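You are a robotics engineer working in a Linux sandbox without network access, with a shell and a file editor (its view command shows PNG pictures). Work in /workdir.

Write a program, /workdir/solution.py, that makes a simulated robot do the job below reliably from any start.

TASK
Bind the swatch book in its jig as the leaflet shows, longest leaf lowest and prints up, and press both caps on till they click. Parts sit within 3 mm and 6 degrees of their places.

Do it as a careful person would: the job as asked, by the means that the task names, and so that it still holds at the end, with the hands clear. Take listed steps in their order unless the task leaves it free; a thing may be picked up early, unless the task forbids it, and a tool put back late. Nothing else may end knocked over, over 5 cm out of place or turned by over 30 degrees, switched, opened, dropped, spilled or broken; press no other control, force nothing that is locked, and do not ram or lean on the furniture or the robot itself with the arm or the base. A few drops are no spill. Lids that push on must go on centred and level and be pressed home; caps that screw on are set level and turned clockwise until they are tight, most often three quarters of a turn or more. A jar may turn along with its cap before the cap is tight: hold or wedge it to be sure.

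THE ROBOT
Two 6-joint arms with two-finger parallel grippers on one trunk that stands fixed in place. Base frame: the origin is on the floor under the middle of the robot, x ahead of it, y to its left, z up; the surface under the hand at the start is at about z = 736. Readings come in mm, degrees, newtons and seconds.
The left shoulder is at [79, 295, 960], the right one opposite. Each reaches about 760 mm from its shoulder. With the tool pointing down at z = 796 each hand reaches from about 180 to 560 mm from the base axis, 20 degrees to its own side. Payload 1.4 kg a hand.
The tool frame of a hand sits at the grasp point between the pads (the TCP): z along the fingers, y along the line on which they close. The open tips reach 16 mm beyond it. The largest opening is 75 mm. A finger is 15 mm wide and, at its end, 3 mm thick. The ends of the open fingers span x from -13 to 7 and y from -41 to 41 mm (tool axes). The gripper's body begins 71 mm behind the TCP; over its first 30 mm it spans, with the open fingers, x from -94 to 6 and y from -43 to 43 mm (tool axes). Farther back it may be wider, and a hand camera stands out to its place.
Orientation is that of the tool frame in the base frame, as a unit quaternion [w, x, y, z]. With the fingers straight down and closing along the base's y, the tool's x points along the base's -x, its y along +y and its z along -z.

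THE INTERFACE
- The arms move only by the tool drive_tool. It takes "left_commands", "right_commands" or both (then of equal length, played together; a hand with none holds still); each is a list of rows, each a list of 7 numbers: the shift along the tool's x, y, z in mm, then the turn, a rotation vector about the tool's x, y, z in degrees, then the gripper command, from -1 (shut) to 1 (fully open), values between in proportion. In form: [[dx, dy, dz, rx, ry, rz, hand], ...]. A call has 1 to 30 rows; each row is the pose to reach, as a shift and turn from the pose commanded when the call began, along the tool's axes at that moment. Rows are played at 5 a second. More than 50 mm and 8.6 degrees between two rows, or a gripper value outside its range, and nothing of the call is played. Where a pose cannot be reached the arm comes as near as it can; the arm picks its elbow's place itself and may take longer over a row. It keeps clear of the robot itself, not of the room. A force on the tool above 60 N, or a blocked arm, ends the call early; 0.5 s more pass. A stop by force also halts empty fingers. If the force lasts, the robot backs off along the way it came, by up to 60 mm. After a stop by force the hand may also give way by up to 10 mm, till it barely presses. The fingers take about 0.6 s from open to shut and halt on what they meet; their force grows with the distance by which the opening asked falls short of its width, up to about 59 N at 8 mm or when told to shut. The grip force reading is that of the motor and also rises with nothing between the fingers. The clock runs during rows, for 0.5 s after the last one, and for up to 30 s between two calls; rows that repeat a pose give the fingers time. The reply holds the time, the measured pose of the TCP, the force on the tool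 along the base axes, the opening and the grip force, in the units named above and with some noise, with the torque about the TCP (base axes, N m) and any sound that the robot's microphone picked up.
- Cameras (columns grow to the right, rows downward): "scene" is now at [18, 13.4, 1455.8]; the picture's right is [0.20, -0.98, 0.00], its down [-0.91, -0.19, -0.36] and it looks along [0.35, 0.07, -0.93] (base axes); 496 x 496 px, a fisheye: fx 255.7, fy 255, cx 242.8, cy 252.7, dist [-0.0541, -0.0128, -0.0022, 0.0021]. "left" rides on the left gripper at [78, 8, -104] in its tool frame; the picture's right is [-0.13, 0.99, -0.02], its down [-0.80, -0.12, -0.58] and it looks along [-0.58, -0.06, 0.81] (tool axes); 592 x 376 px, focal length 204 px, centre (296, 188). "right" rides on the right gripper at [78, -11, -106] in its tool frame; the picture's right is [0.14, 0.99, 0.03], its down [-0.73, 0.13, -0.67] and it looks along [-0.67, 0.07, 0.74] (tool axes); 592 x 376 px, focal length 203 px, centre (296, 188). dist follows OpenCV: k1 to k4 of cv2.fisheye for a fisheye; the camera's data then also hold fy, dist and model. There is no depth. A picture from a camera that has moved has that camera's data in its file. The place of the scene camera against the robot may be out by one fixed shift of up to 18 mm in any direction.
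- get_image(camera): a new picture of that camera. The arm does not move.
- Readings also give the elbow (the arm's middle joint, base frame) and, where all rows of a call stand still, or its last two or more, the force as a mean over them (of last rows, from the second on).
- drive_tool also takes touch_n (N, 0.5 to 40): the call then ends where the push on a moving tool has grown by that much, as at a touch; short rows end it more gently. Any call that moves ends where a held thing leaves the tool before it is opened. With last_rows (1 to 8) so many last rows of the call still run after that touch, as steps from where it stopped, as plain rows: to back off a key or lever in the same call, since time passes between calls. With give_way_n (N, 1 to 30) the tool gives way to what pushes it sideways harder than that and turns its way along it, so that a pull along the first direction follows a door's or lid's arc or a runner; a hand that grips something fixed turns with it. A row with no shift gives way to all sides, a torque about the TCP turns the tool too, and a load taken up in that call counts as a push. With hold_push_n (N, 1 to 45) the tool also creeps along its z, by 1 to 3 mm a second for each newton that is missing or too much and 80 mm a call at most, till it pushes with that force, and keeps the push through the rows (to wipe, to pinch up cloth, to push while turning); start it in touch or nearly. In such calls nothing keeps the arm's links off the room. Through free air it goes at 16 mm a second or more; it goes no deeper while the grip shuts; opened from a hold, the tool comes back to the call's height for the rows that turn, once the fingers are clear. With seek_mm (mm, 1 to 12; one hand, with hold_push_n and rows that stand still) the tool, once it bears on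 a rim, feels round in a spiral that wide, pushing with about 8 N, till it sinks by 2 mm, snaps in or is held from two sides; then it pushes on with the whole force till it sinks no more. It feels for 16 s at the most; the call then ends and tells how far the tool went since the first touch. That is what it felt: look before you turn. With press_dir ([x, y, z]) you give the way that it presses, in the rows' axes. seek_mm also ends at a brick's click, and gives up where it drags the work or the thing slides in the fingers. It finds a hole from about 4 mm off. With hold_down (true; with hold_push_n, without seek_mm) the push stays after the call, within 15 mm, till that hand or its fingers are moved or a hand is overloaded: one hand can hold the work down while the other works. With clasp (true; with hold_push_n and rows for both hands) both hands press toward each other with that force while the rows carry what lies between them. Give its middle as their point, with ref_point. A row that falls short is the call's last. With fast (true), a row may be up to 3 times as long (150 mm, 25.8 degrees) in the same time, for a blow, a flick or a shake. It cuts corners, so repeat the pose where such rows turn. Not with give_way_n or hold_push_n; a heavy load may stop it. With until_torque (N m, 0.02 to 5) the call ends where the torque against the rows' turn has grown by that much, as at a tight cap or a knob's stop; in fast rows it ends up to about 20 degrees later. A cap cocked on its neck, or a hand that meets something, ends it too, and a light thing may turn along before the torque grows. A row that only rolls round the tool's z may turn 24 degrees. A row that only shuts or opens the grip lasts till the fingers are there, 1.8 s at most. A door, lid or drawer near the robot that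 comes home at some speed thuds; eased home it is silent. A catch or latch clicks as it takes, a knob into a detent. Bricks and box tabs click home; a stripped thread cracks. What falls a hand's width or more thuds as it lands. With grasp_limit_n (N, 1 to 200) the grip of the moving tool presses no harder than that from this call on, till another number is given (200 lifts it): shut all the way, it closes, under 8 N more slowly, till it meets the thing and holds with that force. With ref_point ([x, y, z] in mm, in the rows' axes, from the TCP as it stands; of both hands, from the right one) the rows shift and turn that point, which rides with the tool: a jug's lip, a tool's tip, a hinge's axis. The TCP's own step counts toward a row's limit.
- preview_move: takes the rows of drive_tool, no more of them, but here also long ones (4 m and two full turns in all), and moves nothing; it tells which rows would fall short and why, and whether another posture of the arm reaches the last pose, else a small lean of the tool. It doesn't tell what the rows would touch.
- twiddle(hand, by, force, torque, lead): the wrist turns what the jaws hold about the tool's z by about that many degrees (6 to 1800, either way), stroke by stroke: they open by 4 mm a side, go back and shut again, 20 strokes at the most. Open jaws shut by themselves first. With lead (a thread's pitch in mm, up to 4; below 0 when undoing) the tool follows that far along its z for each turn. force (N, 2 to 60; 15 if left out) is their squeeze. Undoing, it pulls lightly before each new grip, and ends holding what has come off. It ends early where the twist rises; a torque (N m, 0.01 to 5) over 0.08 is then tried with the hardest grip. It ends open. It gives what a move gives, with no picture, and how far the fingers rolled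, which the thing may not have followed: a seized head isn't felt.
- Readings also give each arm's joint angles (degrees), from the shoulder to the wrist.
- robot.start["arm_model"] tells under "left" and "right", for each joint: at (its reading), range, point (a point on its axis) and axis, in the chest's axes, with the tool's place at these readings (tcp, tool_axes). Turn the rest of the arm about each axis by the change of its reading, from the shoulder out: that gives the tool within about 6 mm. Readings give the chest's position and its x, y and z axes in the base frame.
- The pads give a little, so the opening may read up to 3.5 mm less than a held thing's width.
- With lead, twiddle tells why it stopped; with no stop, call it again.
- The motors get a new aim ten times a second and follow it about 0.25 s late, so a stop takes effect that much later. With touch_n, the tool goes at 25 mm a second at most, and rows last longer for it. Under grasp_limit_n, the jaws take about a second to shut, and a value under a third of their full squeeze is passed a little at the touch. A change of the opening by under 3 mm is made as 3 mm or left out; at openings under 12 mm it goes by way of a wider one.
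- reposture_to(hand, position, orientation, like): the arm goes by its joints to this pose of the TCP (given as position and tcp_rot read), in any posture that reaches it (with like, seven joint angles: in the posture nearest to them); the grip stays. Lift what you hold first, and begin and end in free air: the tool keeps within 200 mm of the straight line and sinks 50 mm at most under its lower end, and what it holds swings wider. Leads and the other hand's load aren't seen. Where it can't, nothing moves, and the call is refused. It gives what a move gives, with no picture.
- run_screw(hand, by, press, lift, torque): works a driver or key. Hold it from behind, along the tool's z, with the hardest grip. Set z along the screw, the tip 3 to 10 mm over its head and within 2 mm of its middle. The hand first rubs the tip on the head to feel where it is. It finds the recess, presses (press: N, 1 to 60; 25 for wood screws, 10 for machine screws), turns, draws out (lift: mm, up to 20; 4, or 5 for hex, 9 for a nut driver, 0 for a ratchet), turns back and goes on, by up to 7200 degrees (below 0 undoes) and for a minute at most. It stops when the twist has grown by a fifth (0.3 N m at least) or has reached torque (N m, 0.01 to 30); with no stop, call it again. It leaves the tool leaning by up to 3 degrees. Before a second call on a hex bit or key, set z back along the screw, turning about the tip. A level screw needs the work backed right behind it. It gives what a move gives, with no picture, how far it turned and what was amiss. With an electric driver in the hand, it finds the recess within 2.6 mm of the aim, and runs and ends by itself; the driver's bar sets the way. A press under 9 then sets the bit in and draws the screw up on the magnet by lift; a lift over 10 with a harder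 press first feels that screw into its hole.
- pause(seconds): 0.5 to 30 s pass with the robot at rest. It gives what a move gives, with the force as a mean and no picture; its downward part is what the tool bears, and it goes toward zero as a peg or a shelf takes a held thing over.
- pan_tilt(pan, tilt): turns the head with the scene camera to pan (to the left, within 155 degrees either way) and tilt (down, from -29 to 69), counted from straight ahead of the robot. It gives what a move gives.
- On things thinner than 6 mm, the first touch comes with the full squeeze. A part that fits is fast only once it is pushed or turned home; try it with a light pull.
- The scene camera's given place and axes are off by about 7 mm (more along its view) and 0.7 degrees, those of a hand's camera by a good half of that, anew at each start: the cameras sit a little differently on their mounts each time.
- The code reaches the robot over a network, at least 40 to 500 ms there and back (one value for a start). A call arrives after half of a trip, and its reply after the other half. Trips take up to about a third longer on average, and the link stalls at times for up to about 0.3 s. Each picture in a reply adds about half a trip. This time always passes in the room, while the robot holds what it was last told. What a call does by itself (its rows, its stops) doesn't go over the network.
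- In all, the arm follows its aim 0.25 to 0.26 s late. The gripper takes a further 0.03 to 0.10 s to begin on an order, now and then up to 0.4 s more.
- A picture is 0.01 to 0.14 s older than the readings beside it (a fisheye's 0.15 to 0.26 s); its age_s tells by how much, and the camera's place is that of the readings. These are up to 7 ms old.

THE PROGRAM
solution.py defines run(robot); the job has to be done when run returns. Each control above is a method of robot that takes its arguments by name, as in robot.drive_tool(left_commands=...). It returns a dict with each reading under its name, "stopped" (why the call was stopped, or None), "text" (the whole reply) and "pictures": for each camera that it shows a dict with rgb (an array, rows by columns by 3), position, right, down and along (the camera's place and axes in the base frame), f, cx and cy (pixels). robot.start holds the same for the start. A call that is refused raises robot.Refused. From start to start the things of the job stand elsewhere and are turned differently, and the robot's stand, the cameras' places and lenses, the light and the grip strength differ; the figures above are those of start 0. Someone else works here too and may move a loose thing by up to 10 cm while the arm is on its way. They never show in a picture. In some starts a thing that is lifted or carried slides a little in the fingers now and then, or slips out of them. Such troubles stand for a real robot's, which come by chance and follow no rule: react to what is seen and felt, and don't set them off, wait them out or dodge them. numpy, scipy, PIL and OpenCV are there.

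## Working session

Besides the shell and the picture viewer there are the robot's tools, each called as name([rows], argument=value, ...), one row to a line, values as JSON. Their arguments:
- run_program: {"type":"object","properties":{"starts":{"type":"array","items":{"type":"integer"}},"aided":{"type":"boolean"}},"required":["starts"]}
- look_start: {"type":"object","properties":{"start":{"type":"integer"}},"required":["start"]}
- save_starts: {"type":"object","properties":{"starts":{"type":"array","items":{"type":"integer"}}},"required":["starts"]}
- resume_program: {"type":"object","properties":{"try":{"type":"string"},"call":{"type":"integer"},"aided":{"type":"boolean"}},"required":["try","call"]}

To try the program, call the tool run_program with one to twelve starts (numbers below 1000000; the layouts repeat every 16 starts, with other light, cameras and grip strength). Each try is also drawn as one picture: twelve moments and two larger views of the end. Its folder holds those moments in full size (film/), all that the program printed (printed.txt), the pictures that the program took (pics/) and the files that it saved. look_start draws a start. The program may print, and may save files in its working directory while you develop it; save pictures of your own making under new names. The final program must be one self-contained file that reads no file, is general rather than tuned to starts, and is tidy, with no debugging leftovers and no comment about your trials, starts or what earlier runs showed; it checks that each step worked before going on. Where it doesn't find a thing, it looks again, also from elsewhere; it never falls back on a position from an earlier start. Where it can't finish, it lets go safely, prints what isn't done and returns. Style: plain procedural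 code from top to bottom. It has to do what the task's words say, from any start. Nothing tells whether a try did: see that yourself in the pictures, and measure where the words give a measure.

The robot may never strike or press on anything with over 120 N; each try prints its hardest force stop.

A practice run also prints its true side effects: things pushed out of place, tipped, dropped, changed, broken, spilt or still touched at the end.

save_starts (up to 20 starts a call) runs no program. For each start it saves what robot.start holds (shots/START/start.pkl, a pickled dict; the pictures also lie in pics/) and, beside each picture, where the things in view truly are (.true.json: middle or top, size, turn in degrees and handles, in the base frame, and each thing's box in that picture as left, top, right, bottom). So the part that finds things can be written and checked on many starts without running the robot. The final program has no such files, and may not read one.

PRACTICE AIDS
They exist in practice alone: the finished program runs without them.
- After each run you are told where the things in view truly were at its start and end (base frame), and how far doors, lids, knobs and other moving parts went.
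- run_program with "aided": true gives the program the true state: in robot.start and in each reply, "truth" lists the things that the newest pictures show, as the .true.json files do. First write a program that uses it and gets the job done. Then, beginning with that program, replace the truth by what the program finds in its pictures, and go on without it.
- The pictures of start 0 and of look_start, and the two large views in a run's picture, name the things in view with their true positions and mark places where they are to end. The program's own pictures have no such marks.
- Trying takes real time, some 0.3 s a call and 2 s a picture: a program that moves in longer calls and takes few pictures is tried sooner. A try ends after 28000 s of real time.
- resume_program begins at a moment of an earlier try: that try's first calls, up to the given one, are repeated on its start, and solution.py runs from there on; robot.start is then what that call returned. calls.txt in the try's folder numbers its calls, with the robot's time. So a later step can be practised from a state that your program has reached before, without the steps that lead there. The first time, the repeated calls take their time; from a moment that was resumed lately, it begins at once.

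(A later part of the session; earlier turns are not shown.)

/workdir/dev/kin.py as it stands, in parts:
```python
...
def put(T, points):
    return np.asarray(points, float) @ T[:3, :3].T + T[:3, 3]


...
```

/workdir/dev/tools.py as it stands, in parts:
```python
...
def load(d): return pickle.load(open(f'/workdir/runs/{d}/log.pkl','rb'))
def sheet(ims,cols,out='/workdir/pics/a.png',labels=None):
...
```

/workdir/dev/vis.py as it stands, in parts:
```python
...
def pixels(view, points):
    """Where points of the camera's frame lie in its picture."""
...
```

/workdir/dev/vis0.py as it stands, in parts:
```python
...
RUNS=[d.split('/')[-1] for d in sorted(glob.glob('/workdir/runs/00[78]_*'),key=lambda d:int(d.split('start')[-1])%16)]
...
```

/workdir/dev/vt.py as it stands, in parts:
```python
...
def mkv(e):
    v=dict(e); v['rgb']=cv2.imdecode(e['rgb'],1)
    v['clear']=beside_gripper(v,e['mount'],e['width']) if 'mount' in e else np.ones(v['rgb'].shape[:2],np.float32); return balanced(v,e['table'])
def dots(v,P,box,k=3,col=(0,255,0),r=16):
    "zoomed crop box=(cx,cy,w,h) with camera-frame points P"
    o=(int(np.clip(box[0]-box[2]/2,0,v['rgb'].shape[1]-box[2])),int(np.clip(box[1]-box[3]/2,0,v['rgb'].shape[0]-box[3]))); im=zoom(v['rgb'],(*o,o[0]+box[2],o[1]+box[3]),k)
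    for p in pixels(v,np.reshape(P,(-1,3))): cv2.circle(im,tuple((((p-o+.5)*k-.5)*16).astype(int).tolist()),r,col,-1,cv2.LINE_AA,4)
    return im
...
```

```bash
cd /workdir && cat dev/move.py dev/setup.py dev/job.py dev/dbg.py dev/vt.py dev/tools.py
```

```text
# ---------------------------------------------------------------- moving and looking

TIP = 15.7  # the fingertips' reach beyond the TCP
# Per joint: how far friction keeps it behind its command (going down, going up), the run-up from which it comes to
# rest repeatably, its range, and its stiffness in N mm a radian.
TRAIL = np.array([[-0.35, -1.8, -0.7, -0.7, -0.8, -0.75], [0.35, 1.35, 0.7, 0.6, 0.8, 0.75]])
RUN_UP = np.array([0.7, 0.9, 0.7, -1.7, 1.7, 1.0])
RANGE = np.array([[-140, -85, 10, -89, -89, -119.5], [140, 110, 165, 89, 89, 119.5]])
STIFFNESS = np.array([80, 76, 76, 11, 10, 10]) * 1000.0


class Setback(Exception):
    """A step did not work."""


def read(arm, reply):
    hand, side = arm["hand"], SIDE[arm["hand"]]
    swing, lift, _, elbow, pitch, lean, roll = reply[hand + "_joint angles"]
    T = forward(arm, [-side * swing, lift, elbow, pitch, side * (90 - lean), -side * roll])
    T[:3, 3] = reply[hand + "_position"]
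    arm.update(joints=joints_for(arm, T)[0], width=reply[hand + "_grip_width"], force=reply[hand + "_wrist_force"])


def new_arm(robot, hand):
    arm = arm_links(robot.start["arm_model"][hand], robot.start["chest position"])
    arm.update(robot=robot, hand=hand, error=np.zeros(6), trail=TRAIL.copy(), opening=OPEN, parked=False)
    read(arm, robot.start)
    mount = inv(tool(arm)) @ camera_pose(robot.start["pictures"][hand])
    arm.update(aim=arm["joints"], given_mount=mount, mount=mount)
    return arm


def tool(arm):
    return forward(arm, arm["joints"] + arm["error"])


def reaches(arm, T, margin=2):
    return joints_for(arm, T, arm["error"])[1] > margin


def raised(T, height):
    return pose((0, 0, height)) @ T


def tool_at(place, heading, pitch=0, roll=0):
    """The tool with its fingertips at a place and its camera toward heading; pitch brings the camera overhead."""
    return pose(place, (0, 0, heading)) @ pose(turn=(180 + roll, 0, 0)) @ pose(turn=(0, pitch, 0)) @ pose((0, 0, -TIP))


def bearing(arm, point):
    return np.degrees(np.arctan2(*(point - arm["base"])[1::-1]))


def leaned(arm, T, pivot, lean):
    """T tipped about a pivot toward the arm, which lets the arm reach farther."""
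    return pose(pivot, put(pose(turn=(0, 0, bearing(arm, pivot))), (0, -lean, 0))) @ pose(-pivot) @ T


def play(arm, aims, hold=0, **options):
    """Command the joints through these angles, in as many rows as that takes."""
    rows = [arm["aim"]]
    for aim in np.clip(aims, *RANGE):
        step = inv(forward(arm, rows[-1])) @ forward(arm, aim)
        rows += list(np.linspace(rows[-1], aim, int(max(norm(step[:3, 3]) / 42, norm(turn_of(step)) / 7.5)) + 2)[1:])
    rows = rows[1:] + rows[-1:] * hold
    while rows:
        steps = [inv(forward(arm, arm["aim"])) @ forward(arm, q) for q in rows[:30]]
        commands = [np.r_[D[:3, 3], turn_of(D), 2 * arm["opening"] / OPEN - 1].tolist() for D in steps]
        reply = arm["robot"].drive_tool(**{arm["hand"] + "_commands": commands}, **options)
        read(arm, reply)
        arm.update(aim=arm["joints"] if reply["stopped"] else rows[:30][-1], parked=False)
        if reply["stopped"]:
            raise Setback(reply["stopped"])
        rows = rows[30:]
    return reply


def follow(arm, poses, hold=0):
    """Bring the tool through these poses, each joint commanded ahead by as much as it trails."""
    last, lead, aims = arm["joints"], arm["aim"] - arm["joints"], []
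    for T in poses:
        q = joints_for(arm, T, arm["error"])[0]
        last, lead = q, np.clip(lead + 12 * (q - last), *arm["trail"])
        aims.append(q + lead)
    return play(arm, aims, hold)


def between(A, B, part):
    T = A @ pose(turn=part * turn_of(inv(A) @ B))
    T[:3, 3] += part * (B - A)[:3, 3]
    return T


def eased(count):
    return (1 - np.cos(np.linspace(0, np.pi, int(count) + 5)[1:])) / 2


def line(A, B):
    return [between(A, B, part) for part in eased(max(norm((B - A)[:3, 3]) / 15, norm(turn_of(inv(A) @ B)) / 4))]


def move(arm, T):
    follow(arm, line(tool(arm), T), 3)


def settle(arm, T):
    """Come down to a pose with every joint taking its run-up, and note how far each then trails."""
    q = joints_for(arm, T, arm["error"])[0]
    follow(arm, line(tool(arm), forward(arm, q - RUN_UP + arm["error"])), 1)
    move(arm, T)
    side = (RUN_UP > 0).astype(int), range(6)
    arm["trail"][side] = np.clip(arm["trail"][side] + 0.6 * (q - arm["joints"]), TRAIL[side] - 1, TRAIL[side] + 1)


def travel(arm, T, height):
    """Up to a height, round the arm's base and down to a pose; what the hand holds stays level on the way."""
    ends = [raised(X, max(0, height - X[2, 3])) for X in (tool(arm), T)]
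    slants = [inv(pose(X[:3, 3] * [1, 1, 0], (0, 0, heading_of(X)))) @ X for X in ends]
    first, last = (joints_for(arm, X)[0] for X in ends)
    way = line(tool(arm), ends[0]) if tool(arm)[2, 3] < height else []
    for part in eased(abs(last - first).max() / 4):
        X = forward(arm, first + part * (last - first))
        way.append(pose(X[:3, 3] * [1, 1, 0], (0, 0, heading_of(X))) @ between(*slants, part))
    follow(arm, way + (line(ends[1], T) if T[2, 3] < height else []), 3)


def grip_to(arm, opening, **options):
    arm["opening"] = min(opening, OPEN)
    play(arm, [arm["aim"]], 1 if opening else 4, **options)


def balanced(view, table):
    view["clear"] = np.pad(view["clear"][2:-2, 2:-2], 2)
    view["colour"] = (view["rgb"] / table_colour(view, table)).astype(np.float32)
    return view


def look(job, arm):
    view = dict(job["robot"].get_image(camera=arm["hand"])["pictures"][arm["hand"]])
    arm["joints"] = joints_for(arm, camera_pose(view) @ inv(arm["given_mount"]))[0]
    view.update(joints=arm["joints"], pose=tool(arm) @ arm["mount"],
                clear=beside_gripper(view, arm["mount"], arm["width"]))
    return balanced(view, job["table"])


def park(job, arm):
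    if not arm["parked"]:
        side = SIDE[arm["hand"]]
        travel(arm, tool_at((200, 500 * side, job["table"] + 200), 180 + 55 * side), job["table"] + 120)
        arm["parked"] = True


def go(job, arm, T):
    """Travel clear of the things on the table, with the other arm out of the way."""
    for other in job["arms"]:
        if other is not arm:
            park(job, other)
    travel(arm, T, job["table"] + 85)


def lookout(arm, point, heading, height, back=35, pitch=15):
    """The tool pose in reach, most like the one asked for, from which the hand's camera looks down on a point."""
    choices = itertools.product(range(-12, 61, 3), range(-180, 180, 10))
    for lean, turn in sorted(choices, key=lambda c: 4 * abs(c[0]) + abs(c[1])):
        T = leaned(arm, pose(point, (0, 0, heading + turn)) @ tool_at((-back, 0, height), 0, pitch), point, lean)
        if reaches(arm, T, 3):
            return T
    raise Setback("out of reach")


def survey(job):
    """The whole table as the head's camera sees it."""
    for arm in job["arms"]:
        park(job, arm)
    view = dict(job["robot"].get_image(camera="scene")["pictures"]["scene"])
    view.update(pose=job["head_error"] @ camera_pose(view), clear=np.ones(view["rgb"].shape[:2], np.float32))
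    if job["leaflet"] is not None:
        hide(view["clear"], pixels(view, put(inv(view["pose"]), job["leaflet"])))
    return balanced(view, job["table"])
# ---------------------------------------------------------------- getting to know the place


def find_jig(job):
    for pan, tilt in (0, 60), (20, 55), (-20, 55), (0, 68):
        job["robot"].pan_tilt(pan=pan, tilt=tilt)
        view = survey(job)
        T = match(view, JIG_BOXES, job["table"] + 8, (200, 750), (-400, 400), range(0, 180, 3), 3)[0][1]
        view["jig"], quality = fit_jig(view, inv(view["pose"]) @ T, (10, 10, 5, 0.3, 0.3, 4), (4, 2))
        if quality > 0.5:
            T = view["pose"] @ view["jig"]
            job["jig"] = pose(T[:3, 3], (0, 0, heading_of(T)))
            return view
    raise Setback("the jig was not found")


def look_at_jig(job, arm, T):
    go(job, arm, T)
    view = look(job, arm)
    x, y, z = job["jig"][:3, 3]
    T = match(view, JIG_BOXES, z, (x - 50, x + 50), (y - 50, y + 50), heading_of(job["jig"]) + np.arange(-12, 13, 3))
    view["jig"], quality = fit_jig(view, inv(view["pose"]) @ T[0][1], (20, 20, 20, 5, 5, 5), (18, 12, 8, 4, 2))
    say('jig view', arm['hand'], quality)  #D
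    return [view] if quality > 0.55 else []


def calibrate(job, scene):
    """The jig is level and of known size: views of it tell by how much each arm's joints and cameras read wrong."""
    middle, sightings = job["jig"][:3, 3], []
    for arm in job["arms"][::-1]:
        views = []
        for turn, height in (100, 70), (35, 130), (-35, 70), (-100, 130), (0, 100), (70, 100), (-70, 100):
            if len(views) < 4:
                views += look_at_jig(job, arm, lookout(arm, middle, 180 + bearing(arm, middle) + turn, height, -10, 8))
        if len(views) < 3:
            raise Setback("the jig was not seen from close by")
        arm["mount"], quality = fit_mount(views, arm["given_mount"])
        say('mount', quality, (arm['mount'] - arm['given_mount'])[:3, 3])  #D
        sightings += [(arm, view) for view in views]

    def misfit(x):
        job["jig"] = pose(middle + x[12:15], (0, 0, heading_of(scene["pose"] @ scene["jig"]) + x[15]))
        job["arms"][0]["error"], job["arms"][1]["error"] = x[:6], x[6:12]
        gaps = [inv(job["jig"]) @ forward(arm, view["joints"] + arm["error"]) @ arm["mount"] @ view["jig"]
                for arm, view in sightings]
        spread = 2 * [0.5, 1.6, 2.4, 2.7, 1.4, 2] + [8, 8, 10, 0.5]
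        return np.concatenate([np.r_[D[:3, 3] / 2, turn_of(D) / 0.6] for D in gaps] + [x / spread])

    x = least_squares(misfit, np.zeros(16), loss="soft_l1").x
    say('calib', x, misfit(x).std())  #D
    misfit(x)
    job["table"] = job["jig"][2, 3] - BOARD_THICK
    seen = scene["pose"] @ scene["jig"]
    job["head_error"] = job["jig"] @ inv(pose(seen[:3, 3], (0, 0, heading_of(seen))))
    scene["pose"] = job["head_error"] @ scene["pose"]
    job["leaflet"] = leaflet_outline(scene, job["table"], heading_of(job["jig"]))


def nearest_arm(job, point):
    return min(job["arms"], key=lambda arm: norm(arm["base"] - point))


def find_posts(job):
    """Measure the posts' tips against the jig, at whichever end of it they stand, and from them the size of the set."""
    for _ in range(4):
        point, heading = put(job["jig"], (POST_X, 0, POST_TOP)), heading_of(job["jig"])
        arm = nearest_arm(job, point)
        views = []
        for height, back, pitch in (60, 40, 15), (30, 10, 20), (30, 45, 15), (30, 75, 20):
            views += look_at_jig(job, arm, lookout(arm, point, heading, height, back, pitch))
        if len(views) >= 3:
            cover, size, quality = fit_cover(views[0])
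            (a, shine_a), (b, shine_b) = [find_tip(views, put(cover, size * np.array([POST_X, y, POST_TOP])), (7, 6, 9))
                                          for y in (HOLE_Y, -HOLE_Y)]
            say('cover', cover[:2, 3], heading_of(cover), size, quality, 'tips', a, b, shine_a, shine_b, norm(a - b))  #D
            if min(shine_a, shine_b) > 0.02 and abs(norm(a - b) / size - 2 * HOLE_Y) < 3:
                job["size"] = norm(a - b) / 27.5
                job["posts"] = pose((a + b) / 2, (0, 0, heading_of(cover)))
                return
        job["jig"] = job["jig"] @ pose(turn=(0, 0, 180))
    raise Setback("the posts were not found")
def run(robot):
    job = {"robot": robot, "arms": [new_arm(robot, hand) for hand in HANDS], "table": 740.0, "head_error": np.eye(4),
           "leaflet": None}
    calibrate(job, find_jig(job))
    find_posts(job)
import pickle
np.set_printoptions(precision=2, suppress=True, linewidth=170)
LOG=[]; TRUTH={}; SPY=[]
def say(*a):
    t=' '.join('%.3g'%x if isinstance(x,(float,np.floating)) and abs(x)<100 else str(np.round(x,1) if isinstance(x,(float,np.floating)) else x) for x in a); print('#%d'%SPY[0].n,t)
    if LOG: LOG[-1].setdefault('said',[]).append(t)
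def six(D): return np.r_[D[:3,3],turn_of(D)].round(1)
class Spy:
    def __init__(s,robot): s.r=robot; s.start=robot.start; s.Refused=robot.Refused; s.n=0; s.note(robot.start); SPY.append(s)
    def note(s,r):
        for t in r.get('truth',[]): TRUTH[t['name'].replace(' swatch','') if t['name']!='post cap' else ('cap',*t['centre'][:2])]=t
    def __getattr__(s,k):
        def f(**kw):
            r=getattr(s.r,k)(**kw); s.n+=1; s.note(r); s.last=r
            ex=[l for l in r['text'].split('\n') if not l.startswith(('time','left_','right_','chest','head pan','left joints allow','right joints allow'))]
            if k!='get_image' and ex: say('REPLY',ex)
            return r
        return f
_look=look; _survey=survey; JOB=[]
def look(job,arm):
    v=_look(job,arm); v.update(hand=arm['hand'],mount=arm['mount'],width=arm['width'],table=job['table'],n=SPY[0].n,truth=SPY[0].last.get('truth')); LOG.append(v); return v
def survey(job):
    JOB[:]=[job]; v=_survey(job); v.update(hand='scene',table=job['table'],n=SPY[0].n,truth=SPY[0].last.get('truth')); LOG.append(v); return v
_run=run
def run(robot):
    try: _run(Spy(robot))
    finally:
        job={k:v for k,v in JOB[0].items() if k not in('robot','scene')}; job['arms']=[{k:v for k,v in a.items() if k!='robot'} for a in job['arms']]
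        log=[{k:x for k,x in v.items() if k not in('colour','clear')} for v in LOG]
        for v in log: v['rgb']=cv2.imencode('.png',v['rgb'])[1]
        pickle.dump(dict(log=log,truth=TRUTH,job=job),open('log.pkl','wb')); print(' '*3000)
from kin import *
from tools import *
exec(open('/workdir/dev/vis.py').read())
exec(open('/workdir/dev/things.py').read())
from vis0 import draw,RUNS,scale_of,table_of
MO=pickle.load(open('/workdir/dev/mounts.pkl','rb'))
def mkview(d,e):
    v=dict(e['pic']); h=e['cam']
    if h=='scene': v['pose']=camera_pose(v); v['clear']=np.ones(v['rgb'].shape[:2],np.float32)
    else: v['pose']=e['read'][h]@MO[d,h]; v['clear']=beside_gripper(v,MO[d,h],e['r'][h+'_grip_width'])
    v['clear'][[0,1,-2,-1]]=0; v['clear'][:,[0,1,-2,-1]]=0
    v['colour']=(v['rgb']/table_colour(v,740)).astype(np.float32); return v
exec(open('/workdir/dev/move.py').read())
def mkv(e):
    v=dict(e); v['rgb']=cv2.imdecode(e['rgb'],1)
    v['clear']=beside_gripper(v,e['mount'],e['width']) if 'mount' in e else np.ones(v['rgb'].shape[:2],np.float32); return balanced(v,e['table'])
def dots(v,P,box,k=3,col=(0,255,0),r=16):
    "zoomed crop box=(cx,cy,w,h) with camera-frame points P"
    o=(int(np.clip(box[0]-box[2]/2,0,v['rgb'].shape[1]-box[2])),int(np.clip(box[1]-box[3]/2,0,v['rgb'].shape[0]-box[3]))); im=zoom(v['rgb'],(*o,o[0]+box[2],o[1]+box[3]),k)
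    for p in pixels(v,np.reshape(P,(-1,3))): cv2.circle(im,tuple((((p-o+.5)*k-.5)*16).astype(int).tolist()),r,col,-1,cv2.LINE_AA,4)
    return im
ER=pickle.load(open('/workdir/dev/errors.pkl','rb'))
def mkcal(d,e,D):
    v=mkview(d,e); h=e['cam']; a=D['arms'][h]; v['pose']=pose(-ER[d][:3])@forward(a,joints_for(a,e['read'][h])[0]+ER[d,h])@MO[d,h]; return v
import pickle,glob,numpy as np,cv2
np.set_printoptions(precision=2, suppress=True, linewidth=170)
def load(d): return pickle.load(open(f'/workdir/runs/{d}/log.pkl','rb'))
def sheet(ims,cols,out='/workdir/pics/a.png',labels=None):
    h=max(i.shape[0] for i in ims);w=max(i.shape[1] for i in ims)
    W=np.zeros((h*((len(ims)+cols-1)//cols),w*cols,3),np.uint8)
    for k,i in enumerate(ims):
        i=np.ascontiguousarray(np.clip(i,0,255).astype(np.uint8))
        if i.ndim==2: i=np.dstack([i]*3)
        if labels:
            cv2.putText(i,str(labels[k]),(3,13),0,.45,(0,0,0),3);cv2.putText(i,str(labels[k]),(3,13),0,.45,(255,255,0),1)
        W[h*(k//cols):h*(k//cols)+i.shape[0],w*(k%cols):w*(k%cols)+i.shape[1]]=i
    cv2.imwrite(out,W[...,::-1])
def zoom(im,box,k): return cv2.resize(im[box[1]:box[3],box[0]:box[2]],None,fx=k,fy=k,interpolation=cv2.INTER_CUBIC)
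def plot(x,y,c,xr,yr,size=240,grid=.5):
    im=np.full((size,size,3),255,np.uint8); f=lambda a,b:(int((a/xr+1)/2*size),int((1-b/yr)/2*size))
    for g in np.arange(-10,10)*grid: cv2.line(im,f(-xr,g),f(xr,g),(200,)*3 if g else (0,0,0))
    cv2.line(im,f(0,-yr),f(0,yr),(0,0,0)); im[:,0]=0; im[0]=0
    for a,b,k in zip(x,y,c): cv2.circle(im,f(a,b),2,[(255,0,0),(255,160,0),(0,0,255),(0,170,200)][int(k)],-1)
    return im
```

```bash
cd /workdir/dev && ls ../runs | tail -8; grep -h cover ../runs/013_*/printed.txt; cat > t_tip.py <<'E'
from vt import *
ims=[];lab=[]
for d in sorted(glob.glob('/workdir/runs/013_*')):
    D=load(d.split('/')[-1]); job=D['job']; s=job['size']
    print(d,D['truth'].keys() if D['truth'] else None)
    for e in D['log'][-4:]:
        v=mkv(e); P=put(v['jig']@job['posts'],[(0,13.75*s,0),(0,-13.75*s,0)])
        c=pixels(v,P).mean(0)
        ims.append(dots(v,P,(c[0],c[1],110,80),3,r=12)); lab.append(d[-7:])
sheet(ims,4,labels=lab)
E
python3 t_tip.py
```

```text
010_start1
011_start12
011_start4
012_start4
013_start11
013_start13
013_start15
013_start7
#30 cover [-7.11  1.67] -5.4 1.05 0.889 tips [94.07  6.22 40.24] [ 91.11 -22.61  36.84] 0.193 0.198 29.2
#30 cover [ 2.22 -0.16] -0.139 0.966 1 tips [94.36 13.33 31.23] [ 94.49 -14.31  32.63] 0.192 0.193 27.7
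#35 cover [8.78 9.58] 2.43 1.07 0.929 tips [112.46  29.24  36.87] [113.52  -1.    35.47] 0.161 0.155 30.3
#31 cover [ 1.17 -0.14] -0.228 0.919 0.875 tips [89.42 13.18 28.04] [ 89.32 -13.35  30.04] 0.128 0.152 26.6
/workdir/runs/013_start11 dict_keys(['floral leaf', 'striped leaf', 'spotted leaf', 'zigzag leaf', 'title cover', ('cap', 351.0, 10.0), ('cap', 754.0, -247.0), 'short leaf rest', 'long leaf rest', 'back cover', 'leaflet'])
/workdir/runs/013_start13 dict_keys(['floral leaf', 'striped leaf', 'spotted leaf', 'zigzag leaf', 'title cover', ('cap', 578.0, -81.0), ('cap', 524.0, -201.0), 'short leaf rest', 'long leaf rest', 'back cover', 'leaflet'])
/workdir/runs/013_start15 dict_keys(['floral leaf', 'striped leaf', 'spotted leaf', 'zigzag leaf', 'title cover', ('cap', 598.0, -326.0), ('cap', 389.0, -105.0), 'short leaf rest', 'long leaf rest', 'back cover', 'leaflet'])
/workdir/runs/013_start7 dict_keys(['floral leaf', 'striped leaf', 'spotted leaf', 'zigzag leaf', 'title cover', ('cap', 361.0, -201.0), ('cap', 610.0, -286.0), 'back cover', 'short leaf rest', 'long leaf rest', 'leaflet'])
```

View /workdir/pics/a.png

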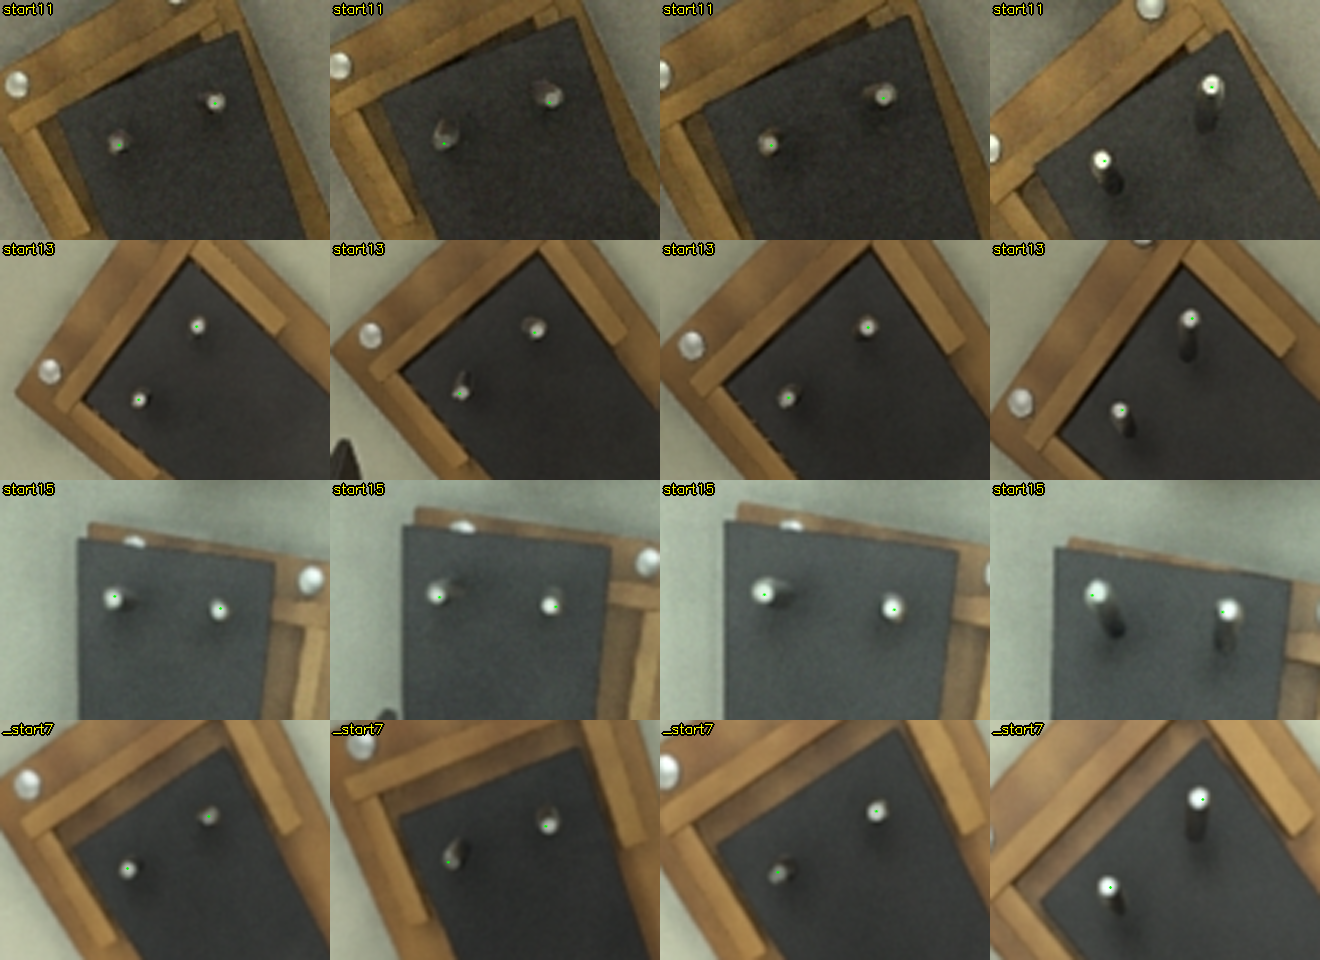

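```bash
cd /workdir/dev && ls -t *.py | head -30; cat $(ls -t exp*.py | sed -n 1p) | head -60; echo ------; cat $(ls -t exp*.py | sed -n 3p) | head -70; head -c 2500 ../runs/010_start1/printed.txt
```

```text
t_tip.py
vt.py
job.py
dbg.py
setup.py
things.py
move.py
vis.py
cal_kin.py
t_leaf.py
kin.py
cal_err.py
t_scene.py
exp3.py
t_step.py
tools.py
exp2.py
reach.py
cal_jig3.py
cal_jig2.py
cal_jig.py
col.py
vis0.py
rect.py
cal_fing.py
collect1.py
exp_base.py
lib0.py
def down(p,hd): return pose(p,(0,0,hd))@pose(turn=(180,0,0))
def go(arm,T,hold=0):
    q,r=joints_for(arm,T,arm['error']); assert r>0
    return play(arm,np.linspace(arm['joints'],q,int(abs(q-arm['joints']).max()/5)+2)[1:],hold)
def run(robot):
    robot=Spy(robot); arms=[new_arm(robot,h) for h in HANDS]; arm=arms[0]; R=[]
    for a in arms: go(a,down([200,500*SIDE[a['hand']],960],180+55*SIDE[a['hand']]))
    go(arm,down([450,150,830],90)@pose(turn=(0,12,0)),8)
    for js in([1,0],[2,4],[3,5]):
        e=np.zeros(6); e[js]=1
        for sg in(1,-1):
            play(arm,[arm['joints']],2); q0=arm['joints']; o=[]
            for k in range(24): play(arm,[q0+sg*e*(TRAIL*.5+.1*k)],0); o.append((arm['joints']-q0)*sg)
            for j in js: print('j',j+1,sg,*np.round(np.array(o)[:,j]*10).astype(int))
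    TR=np.array([.35,1.4,.6,.65,.8,.75])
    for rows in(3,6,12):
      for k in range(8):
        T0=tool(arm); dz=8*(-1)**(k+1); q0=arm['joints']; dq=joints_for(arm,pose((0,0,dz))@T0)[0]-q0; pre=TR*np.sign(dq)*(abs(dq)>.05)
        play(arm,[q0+pre*f for f in(.5,.8,.9)]+[q0+pre+dq*(1-np.cos(np.pi*f))/2 for f in np.linspace(0,1,rows+1)[1:]],3)
        print(rows,dz,(tool(arm)-T0)[:3,3].round(1),(arm['aim']-arm['joints'])[1:4].round(1),end='\n' if k%2 else ' ')
    print(dq)
    dump()
------
import pickle
np.set_printoptions(precision=2, suppress=True, linewidth=170)
A={}; G={'truth':{}}; LOG=[]
def note(r):
    for t in r.get('truth',[]):
        k=t['name'] if t['name']!='post cap' else ('cap',t['centre'][0],t['centre'][1])
        G['truth'][k]=t
    if 'left_position' in r:
        G['r']=r
        for h in HANDS:
            q=r[h+'_tcp_rot']; T=pose(r[h+'_position']); T[:3,:3]=Rotation.from_quat([*q[1:],q[0]]).as_matrix(); A[h]['read']=T
def init(robot):
    G['robot']=robot
    for h in HANDS: A[h]=arm_links(robot.start['arm_model'][h],robot.start['chest position'])
    note(robot.start)
    for h in HANDS: A[h].update(aim=A[h]['read'],g=1.,name=h)
def play(h,Ts,**kw):
    a=A[h]
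    for i in range(0,len(Ts),30):
        rel=[inv(a['aim'])@T for T in Ts[i:i+30]]
        r=G['robot'].drive_tool(**{h+'_commands':[[*map(float,D[:3,3]),*map(float,turn_of(D)),float(a['g'])] for D in rel]},**kw)
        a['aim']=Ts[i:i+30][-1]; note(r)
        if r['stopped']: print('STOP',r['text'])
    return r
def go(h,T,hold=0,**kw):
    a=A[h]; q0=joints_for(a,a['aim'])[0]; q1,room=joints_for(a,T)
    assert room>0
    n=1
    while True:
        Ts=[forward(a,q0+(q1-q0)*k/n) for k in range(n+1)]
        D=[inv(x)@y for x,y in zip(Ts,Ts[1:])]
        if max(norm(d[:3,3]) for d in D)<45 and max(norm(turn_of(d)) for d in D)<8: break
        n+=1
    return play(h,Ts[1:]+[Ts[-1]]*hold,**kw)
def down(p,hd): return pose(p,(0,0,hd))@pose(turn=(180,0,0))
def leaned(h,p,hd):
    a=A[h]; az=np.arctan2(p[1]-a['base'][1],p[0]-a['base'][0]); ax=np.array([np.sin(az),-np.cos(az),0])
    for l in range(0,60,2):
        T=pose(p,ax*l)@down((0,0,0),hd)
        if joints_for(a,T)[1]>3: return T,l
    return None,99
def shot(c,tag=''):
    r=G['robot'].get_image(camera=c); note(r)
    LOG.append(dict(tag=tag,cam=c,pic=r['pictures'][c],r={k:v for k,v in G['r'].items() if k not in('pictures','truth','arm_model')},read={h:A[h]['read'] for h in HANDS},aim={h:A[h]['aim'] for h in HANDS}))
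def dump(): pickle.dump(dict(log=LOG,truth=G['truth'],arms=A),open('log.pkl','wb')); print(' '*3000)
def park(h): go(h,down([200,500*SIDE[h],960],180+55*SIDE[h]))
jig 0.875
jig 0.95
jig 0.9801980198019802
jig 1.0
mount 1.0 [-2.08  0.38  0.55]
[ 0.63 -0.9   2.2  -2.36  2.1   0.22] [[-1.14 -1.93  1.02  1.14  0.18  0.24]
 [-1.71 -2.69  1.09  0.77 -0.35 -0.2 ]
 [ 0.88 -0.29  0.64  0.64 -0.42 -0.21]
 [ 0.9   0.76 -1.62 -0.99 -0.14 -0.2 ]]
0.13045031 [90.26 12.1  32.3 ]
0.19123535 [ 90.08 -14.12  32.3 ]
floral leaf 0.9688311688311688 [-2.78  2.14 -3.27] [ 0.04 -0.69 -0.08]
 off [ 1.69  2.68 -3.33] [-0.49 -0.07 -0.46]
floral leaf 0.9826086956521739 [-1.16  0.45 -1.06] [ 0.43  0.78 -0.01]
 off [-0.57 -2.41  0.45] [ 0.15 -0.45 -0.02]
floral leaf 0.9823529411764705 [ 0.24  0.42 -0.15] [ 0.18  0.06 -0.03]
 off [-0.96 -1.37  1.46] [ 0.36 -0.11  0.03]
grip 50.7 51.3 16.8
 held 0.92 [0.16 0.39 3.08] [-0.25  0.34  0.38] 50.7 [-1.   0.7  1.7]
 held 0.82 [0.12 0.43 3.04] [-0.38 -0.53  0.47] 50.7 [-0.8  0.9 -4. ]
 held 0.96 [0.21 0.33 3.72] [-0.37 -0.99  0.39] 50.7 [-6.1  4.   1.3]
h 12 # 29 jig 0.93 rel [-5.05  3.1  14.26] [-0.    0.07 -0.63]
 held 0.93 [0.22 0.4  3.57] [-0.32 -1.22  0.35] 50.7 [ 0.6 -0.7  2.1]
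h 4 # 31 jig 0.95 rel [ 0.84 -1.43  8.09] [-0.   -0.12 -0.01]
 held 0.92 [0.22 0.4  3.53] [-0.35 -1.03  0.39] 50.7 [ 6.6 -3.5 -1.8]
h 4 # 33 jig 0.93 rel [ 0.8  -0.95  7.43] [0.15 0.21 0.05]
 held 0.93 [0.2  0.35 3.41] [ 0.25 -0.78  0.44] 50.7 [ 4.1 -2.1 -0.4]
h 4 # 35 jig 0.93 rel [0.77 0.09 6.23] [1.14 0.57 0.17]
 held 0.97 [0.22 0.25 3.86] [ 0.29 -0.97  0.43] 50.7 [13.1 -8.5 -2.3]
h 4 # 37 jig 0.94 rel [0.41 2.97 3.16] [ 0.49 -0.55 -0.11]
 held 0.96 [0.21 0.26 3.83] [ 0.34 -0.96  0.43] 50.7 [-1.2  0.6  4.4]
h -7 # 39 jig 0.94 rel [0.38 2.82 3.14] [ 0.66 -0.55 -0.09]
 held 0.94 [-0.52  0.18 10.44] [-0.2  -8.32  0.25] 50.7 [-1.4 -1.3  9.7]
h -19.80000000000001 # 41 jig 0.90 rel [0.   3.04 3.62] [-0.18 -8.1  -0.39]
{'name': 'floral swatch leaf', 'centre': [461.0, 86.0, 776.0], 'size': [204.0, 51.0, 4.0], 'yaw': -86.0, 'tilt': 8, 'foot_top_z': [759.0, 792.0]} {'name': 'back cover', 'centre': [465.0, 84.0, 770.0], 'size': [214.0, 57.0, 32.0], 'yaw': -85.0, 'tilt': 0, 'foot_top_z': [754.0, 786.0]} [[-0.3  -1.64 -0.98 -1.8  -1.07 -0.62]
 [ 0.42  2.4   1.34  0.7   0.71  0.57]]
spotted leaf 0.9409090909090909 [-4.77 -0.51 -2.65] [ 0.46 -0.24 -0.11]
 off [ 1.82 -4.31  7.58] [ 1.07  0.46 -0.12]
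spotted leaf 0.9818181818181818 [ 0.42  0.7  -0.61] [-0.05 -0.21  0.06]
 off [ 0.25  1.24 -3.98] [-0.48 -0.01  0.13]
spotted leaf 0.990909090909091 [-0.46 -1.1   1.03] [-0.26  0.23 -0.12]
 off [ 0.23 -2.07 -1.77] [0.28 0.08 0.01]
grip 50.7 51.
```

```bash
cd /workdir/dev && cat exp2.py; python3 - <<'E'
import json,glob
for s in (0,4,11,15):
    f=sorted(glob.glob(f'/workdir/shots/{s}/pics/*scene.true.json'))[0]
    d=json.load(open(f)); d=d if isinstance(d,list) else d.get('things',d)
    print(s)
    for t in d: print('  ',{k:v for k,v in t.items() if k!='box'})
    if s==4: break
E
```

```text
def down(p,hd): return pose(p,(0,0,hd))@pose(turn=(180,0,0))
def go(arm,T,hold=0):
    q,r=joints_for(arm,T,arm['error']); assert r>0
    return follow(arm,np.linspace(arm['joints'],q,int(abs(q-arm['joints']).max()/5)+2)[1:],hold)
def grasp(back,pitch,rev,roll=0,deep=5):
    return pose((-back,0,-deep),(roll,0,0))@pose(turn=(0,0,180*rev))@pose(turn=(180,0,0))@pose(turn=(0,pitch,0))@pose((0,0,-14))
def viewpose(arm,P,d,hd,pitch=12):
    az=np.arctan2(P[1]-arm['base'][1],P[0]-arm['base'][0]); ax=np.array([np.sin(az),-np.cos(az),0])
    for l in range(0,60,2):
        T=pose(P,ax*l)@down((0,0,0),hd)@pose((0,0,-d))@pose(turn=(0,pitch,0))@pose(-arm['mount'][:3,3])
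        if room(arm,T)>2: return T
def run(robot):
    robot=Spy(robot); arms=[new_arm(robot,h) for h in HANDS]; arm=arms[0]
    for a in arms: go(a,down([200,500*SIDE[a['hand']],960],180+55*SIDE[a['hand']]))
    robot.pan_tilt(pan=0,tilt=60); robot.get_image(camera='scene'); go(arm,down([330,120,950],150)); look(arm,740)
    b=TRUTH['back cover']; tb=TRUTH['long leaf rest']['foot_top_z'][0]; s=(b['size'][0]+TRUTH['floral leaf']['size'][0]+TRUTH['striped leaf']['size'][0])/620
    J=pose((*b['centre'][:2],tb+6),(0,0,b['yaw']+180)); V=[]
    try:
        for hd,d,x in((200,200,60),(150,170,96),(90,220,110),(70,140,96)):
            go(arm,viewpose(arm,put(J,[x,0,34]),d+20,hd),4); TAG[0]='jig'; v=look(arm,tb); V.append(v)
            v['jig'],q=fit_jig(v,inv(v['pose'])@J,(20,20,20,5,5,5),(20,14,8,4,2)); print('jig',q)
        arm['mount'],q=fit_mount(V,arm['given_mount']); print('mount',q,(arm['mount']-arm['given_mount'])[:3,3])
        def res(x):
            return np.array([np.r_[put(D,[96,0,0])-[96,0,0],turn_of(D)] for D in [inv(J)@forward(arm,v['joints']+x)@arm['mount']@v['jig'] for v in V]])
        arm['error']=least_squares(lambda x:np.r_[(res(x)/[1,1,1,.3,.3,.3]).ravel(),x/3],np.zeros(6)).x; print(arm['error'],res(arm['error']))
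        v=V[-1]; tips=[]
        for y in(14,-14):
            uv,c=find_spot(v,put(v['jig'],[96*s,y*s,34*s]),1.5,5); C=inv(v['jig']); r=C[:3,:3]@np.r_[(uv-[295.5,187.5])/v['f'],1]; tips.append(C[:3,3]+r*(34*s-C[2,3])/r[2]); print(c,tips[-1])
        P=pose(np.mean(tips,0)); top=5
        for name,back,pitch,rev,force in(('floral leaf',40,15,0,20),('spotted leaf',40,0,0,30),('zigzag leaf',35,25,1,200)):
            t=TRUTH[name]; L=pose(t['centre'],(0,0,t['yaw']+180))@pose((t['size'][0]/2-13*s,0,2)); G=grasp(back,pitch,rev); TAG[0]=name
            go(arm,pose((0,0,60))@L@G,4)
            for h in (14,14,0):
                v=look(arm,tb); A,q=fit_leaf(v,name,s,inv(v['pose'])@L,(10,10,10,1,1,4),(8,4,3)); D=inv(L)@v['pose']@A; L=L@D; print(name,q,D[:3,3],turn_of(D))
                T=pose((0,0,h))@L@G; move(arm,T,4); D=inv(T)@tool(arm); print(' off',D[:3,3],turn_of(D))
            look(arm,tb)
            arm['opening']=0; r=play(arm,[arm['aim']],6,grasp_limit_n=force); print('grip',arm['width'],54*s,r['left_finger_force'])
            H=inv(arm['mount'])@inv(G)
            def held(v):
                A,q=fit_leaf(v,name,s,H,(4,2,3,2,4,1),(4,3)); D=G@arm['mount']@A; print(' held %.2f'%q,D[:3,3],turn_of(D),arm['width'],arm['force']); v['log']['held']=A; return A
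            H=held(look(arm,tb)); move(arm,pose((0,0,55))@tool(arm)); H=held(look(arm,tb))
            go(arm,J@P@pose((0,0,35))@inv(arm['mount']@H))
            Jw=J
            for h in (12,4,4,4,4,-7,top+7.5-P[2,3]):
                T=Jw@P@pose((0,0,h+4*s if h>-10 else h))@inv(arm['mount']@H)
                if norm((T-tool(arm))[:3,3])<4: nudge(arm,T,(arm['mount']@H)[:3,3])
                else: move(arm,T,4)
                v=look(arm,tb); H=held(v); clear=v['clear'].copy(); hide(clear,pixels(v,put(H,s*oblong(13-LEAVES[name][0],13,27,-2))),4)
                A,q=fit_jig(v,inv(v['pose'])@Jw,(4,4,4,.5,.5,.7),(6,3),clear); Jw=v['pose']@A; D=inv(A@P)@H; v['log']['posts']=A@P
                print('h',h,'#',robot.n,'jig %.2f'%q,'rel',D[:3,3],turn_of(D))
            arm['opening']=OPEN; play(arm,[arm['aim']],2); look(arm,tb); move(arm,pose((0,0,70))@tool(arm)); look(arm,tb); top+=4*s
            print(TRUTH[name],TRUTH['back cover'],arm['trail'])
    finally: dump(s=s)
0
   {'name': 'floral swatch leaf', 'centre': [366.0, 336.0, 757.0], 'size': [232.0, 58.0, 4.0], 'yaw': -69.0, 'tilt': 0, 'foot_top_z': [755.0, 759.0]}
   {'name': 'striped swatch leaf', 'centre': [312.0, -208.0, 758.0], 'size': [194.0, 58.0, 4.0], 'yaw': 80.0, 'tilt': 0, 'foot_top_z': [756.0, 760.0]}
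   {'name': 'spotted swatch leaf', 'centre': [452.0, 369.0, 753.0], 'size': [156.0, 58.0, 4.0], 'yaw': -70.0, 'tilt': 12, 'foot_top_z': [736.0, 770.0]}
   {'name': 'zigzag swatch leaf', 'centre': [281.0, 303.0, 741.0], 'size': [119.0, 58.0, 4.0], 'yaw': -69.0, 'tilt': 5, 'foot_top_z': [736.0, 745.0]}
   {'name': 'title cover', 'centre': [419.0, -199.0, 758.0], 'size': [81.0, 58.0, 4.0], 'yaw': 99.0, 'tilt': 0, 'foot_top_z': [756.0, 760.0]}
   {'name': 'post cap', 'centre': [290.0, -21.0, 744.0], 'size': [17.0, 17.0, 15.0], 'yaw': -54.0, 'tilt': 0, 'foot_top_z': [736.0, 751.0]}
   {'name': 'post cap', 'centre': [566.0, -248.0, 744.0], 'size': [17.0, 17.0, 15.0], 'yaw': 26.0, 'tilt': 0, 'foot_top_z': [736.0, 751.0]}
   {'name': 'back cover', 'centre': [381.0, 73.0, 764.0], 'size': [242.0, 65.0, 36.0], 'yaw': -93.0, 'tilt': 0, 'foot_top_z': [746.0, 782.0]}
   {'name': 'short leaf rest', 'centre': [377.0, -206.0, 746.0], 'size': [84.0, 193.0, 20.0], 'yaw': -83.0, 'tilt': 0, 'foot_top_z': [736.0, 756.0]}
   {'name': 'long leaf rest', 'centre': [405.0, 381.0, 745.0], 'size': [80.0, 274.0, 19.0], 'yaw': -20.0, 'tilt': 0, 'foot_top_z': [736.0, 755.0]}
   {'name': 'leaflet', 'centre': [716.0, 136.0, 864.0], 'size': [406.0, 186.0, 257.0], 'yaw': -108.0, 'tilt': 0, 'foot_top_z': [736.0, 993.0]}
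4
   {'name': 'floral swatch leaf', 'centre': [495.0, 236.0, 767.0], 'size': [220.0, 55.0, 4.0], 'yaw': -95.0, 'tilt': 0, 'foot_top_z': [765.0, 769.0]}
   {'name': 'striped swatch leaf', 'centre': [393.0, -297.0, 768.0], 'size': [184.0, 55.0, 4.0], 'yaw': 93.0, 'tilt': 0, 'foot_top_z': [766.0, 770.0]}
   {'name': 'spotted swatch leaf', 'centre': [590.0, 228.0, 767.0], 'size': [148.0, 55.0, 4.0], 'yaw': -95.0, 'tilt': 0, 'foot_top_z': [765.0, 769.0]}
   {'name': 'zigzag swatch leaf', 'centre': [394.0, 226.0, 767.0], 'size': [112.0, 55.0, 4.0], 'yaw': -91.0, 'tilt': 0, 'foot_top_z': [765.0, 769.0]}
   {'name': 'title cover', 'centre': [482.0, -295.0, 768.0], 'size': [77.0, 55.0, 4.0], 'yaw': -87.0, 'tilt': 0, 'foot_top_z': [766.0, 770.0]}
   {'name': 'post cap', 'centre': [417.0, -444.0, 752.0], 'size': [16.0, 16.0, 14.0], 'yaw': 65.0, 'tilt': 0, 'foot_top_z': [745.0, 759.0]}
   {'name': 'post cap', 'centre': [551.0, -132.0, 752.0], 'size': [16.0, 16.0, 14.0], 'yaw': -157.0, 'tilt': 0, 'foot_top_z': [745.0, 759.0]}
   {'name': 'short leaf rest', 'centre': [439.0, -295.0, 755.0], 'size': [86.0, 184.0, 22.0], 'yaw': -87.0, 'tilt': 0, 'foot_top_z': [744.0, 766.0]}
   {'name': 'long leaf rest', 'centre': [495.0, 236.0, 755.0], 'size': [84.0, 286.0, 20.0], 'yaw': -95.0, 'tilt': 0, 'foot_top_z': [744.0, 765.0]}
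```

```bash
cd /workdir/dev && cat > t_x.py <<'E'
from vt import *
ims=[];lab=[]
for d,tags in (('007_start0',['spotted','zigzag','title']),('007_start7',['zigzag']),([r for r in RUNS if r.endswith(('t2','t18','t34'))][0],['spotted','zigzag']),([r for r in RUNS if r.endswith('t12')][0],['spotted','zigzag','floral'])):
    D=load(d)
    for t in tags:
        for e in D['log']:
            if e['tag'].startswith(t) and e['tag'].endswith('hi'): ims.append(e['pic']['rgb'][:330,70:520]); lab.append(d+t)
sheet(ims,3,labels=lab)
E
python3 t_x.py
```

```text
(no output)
```

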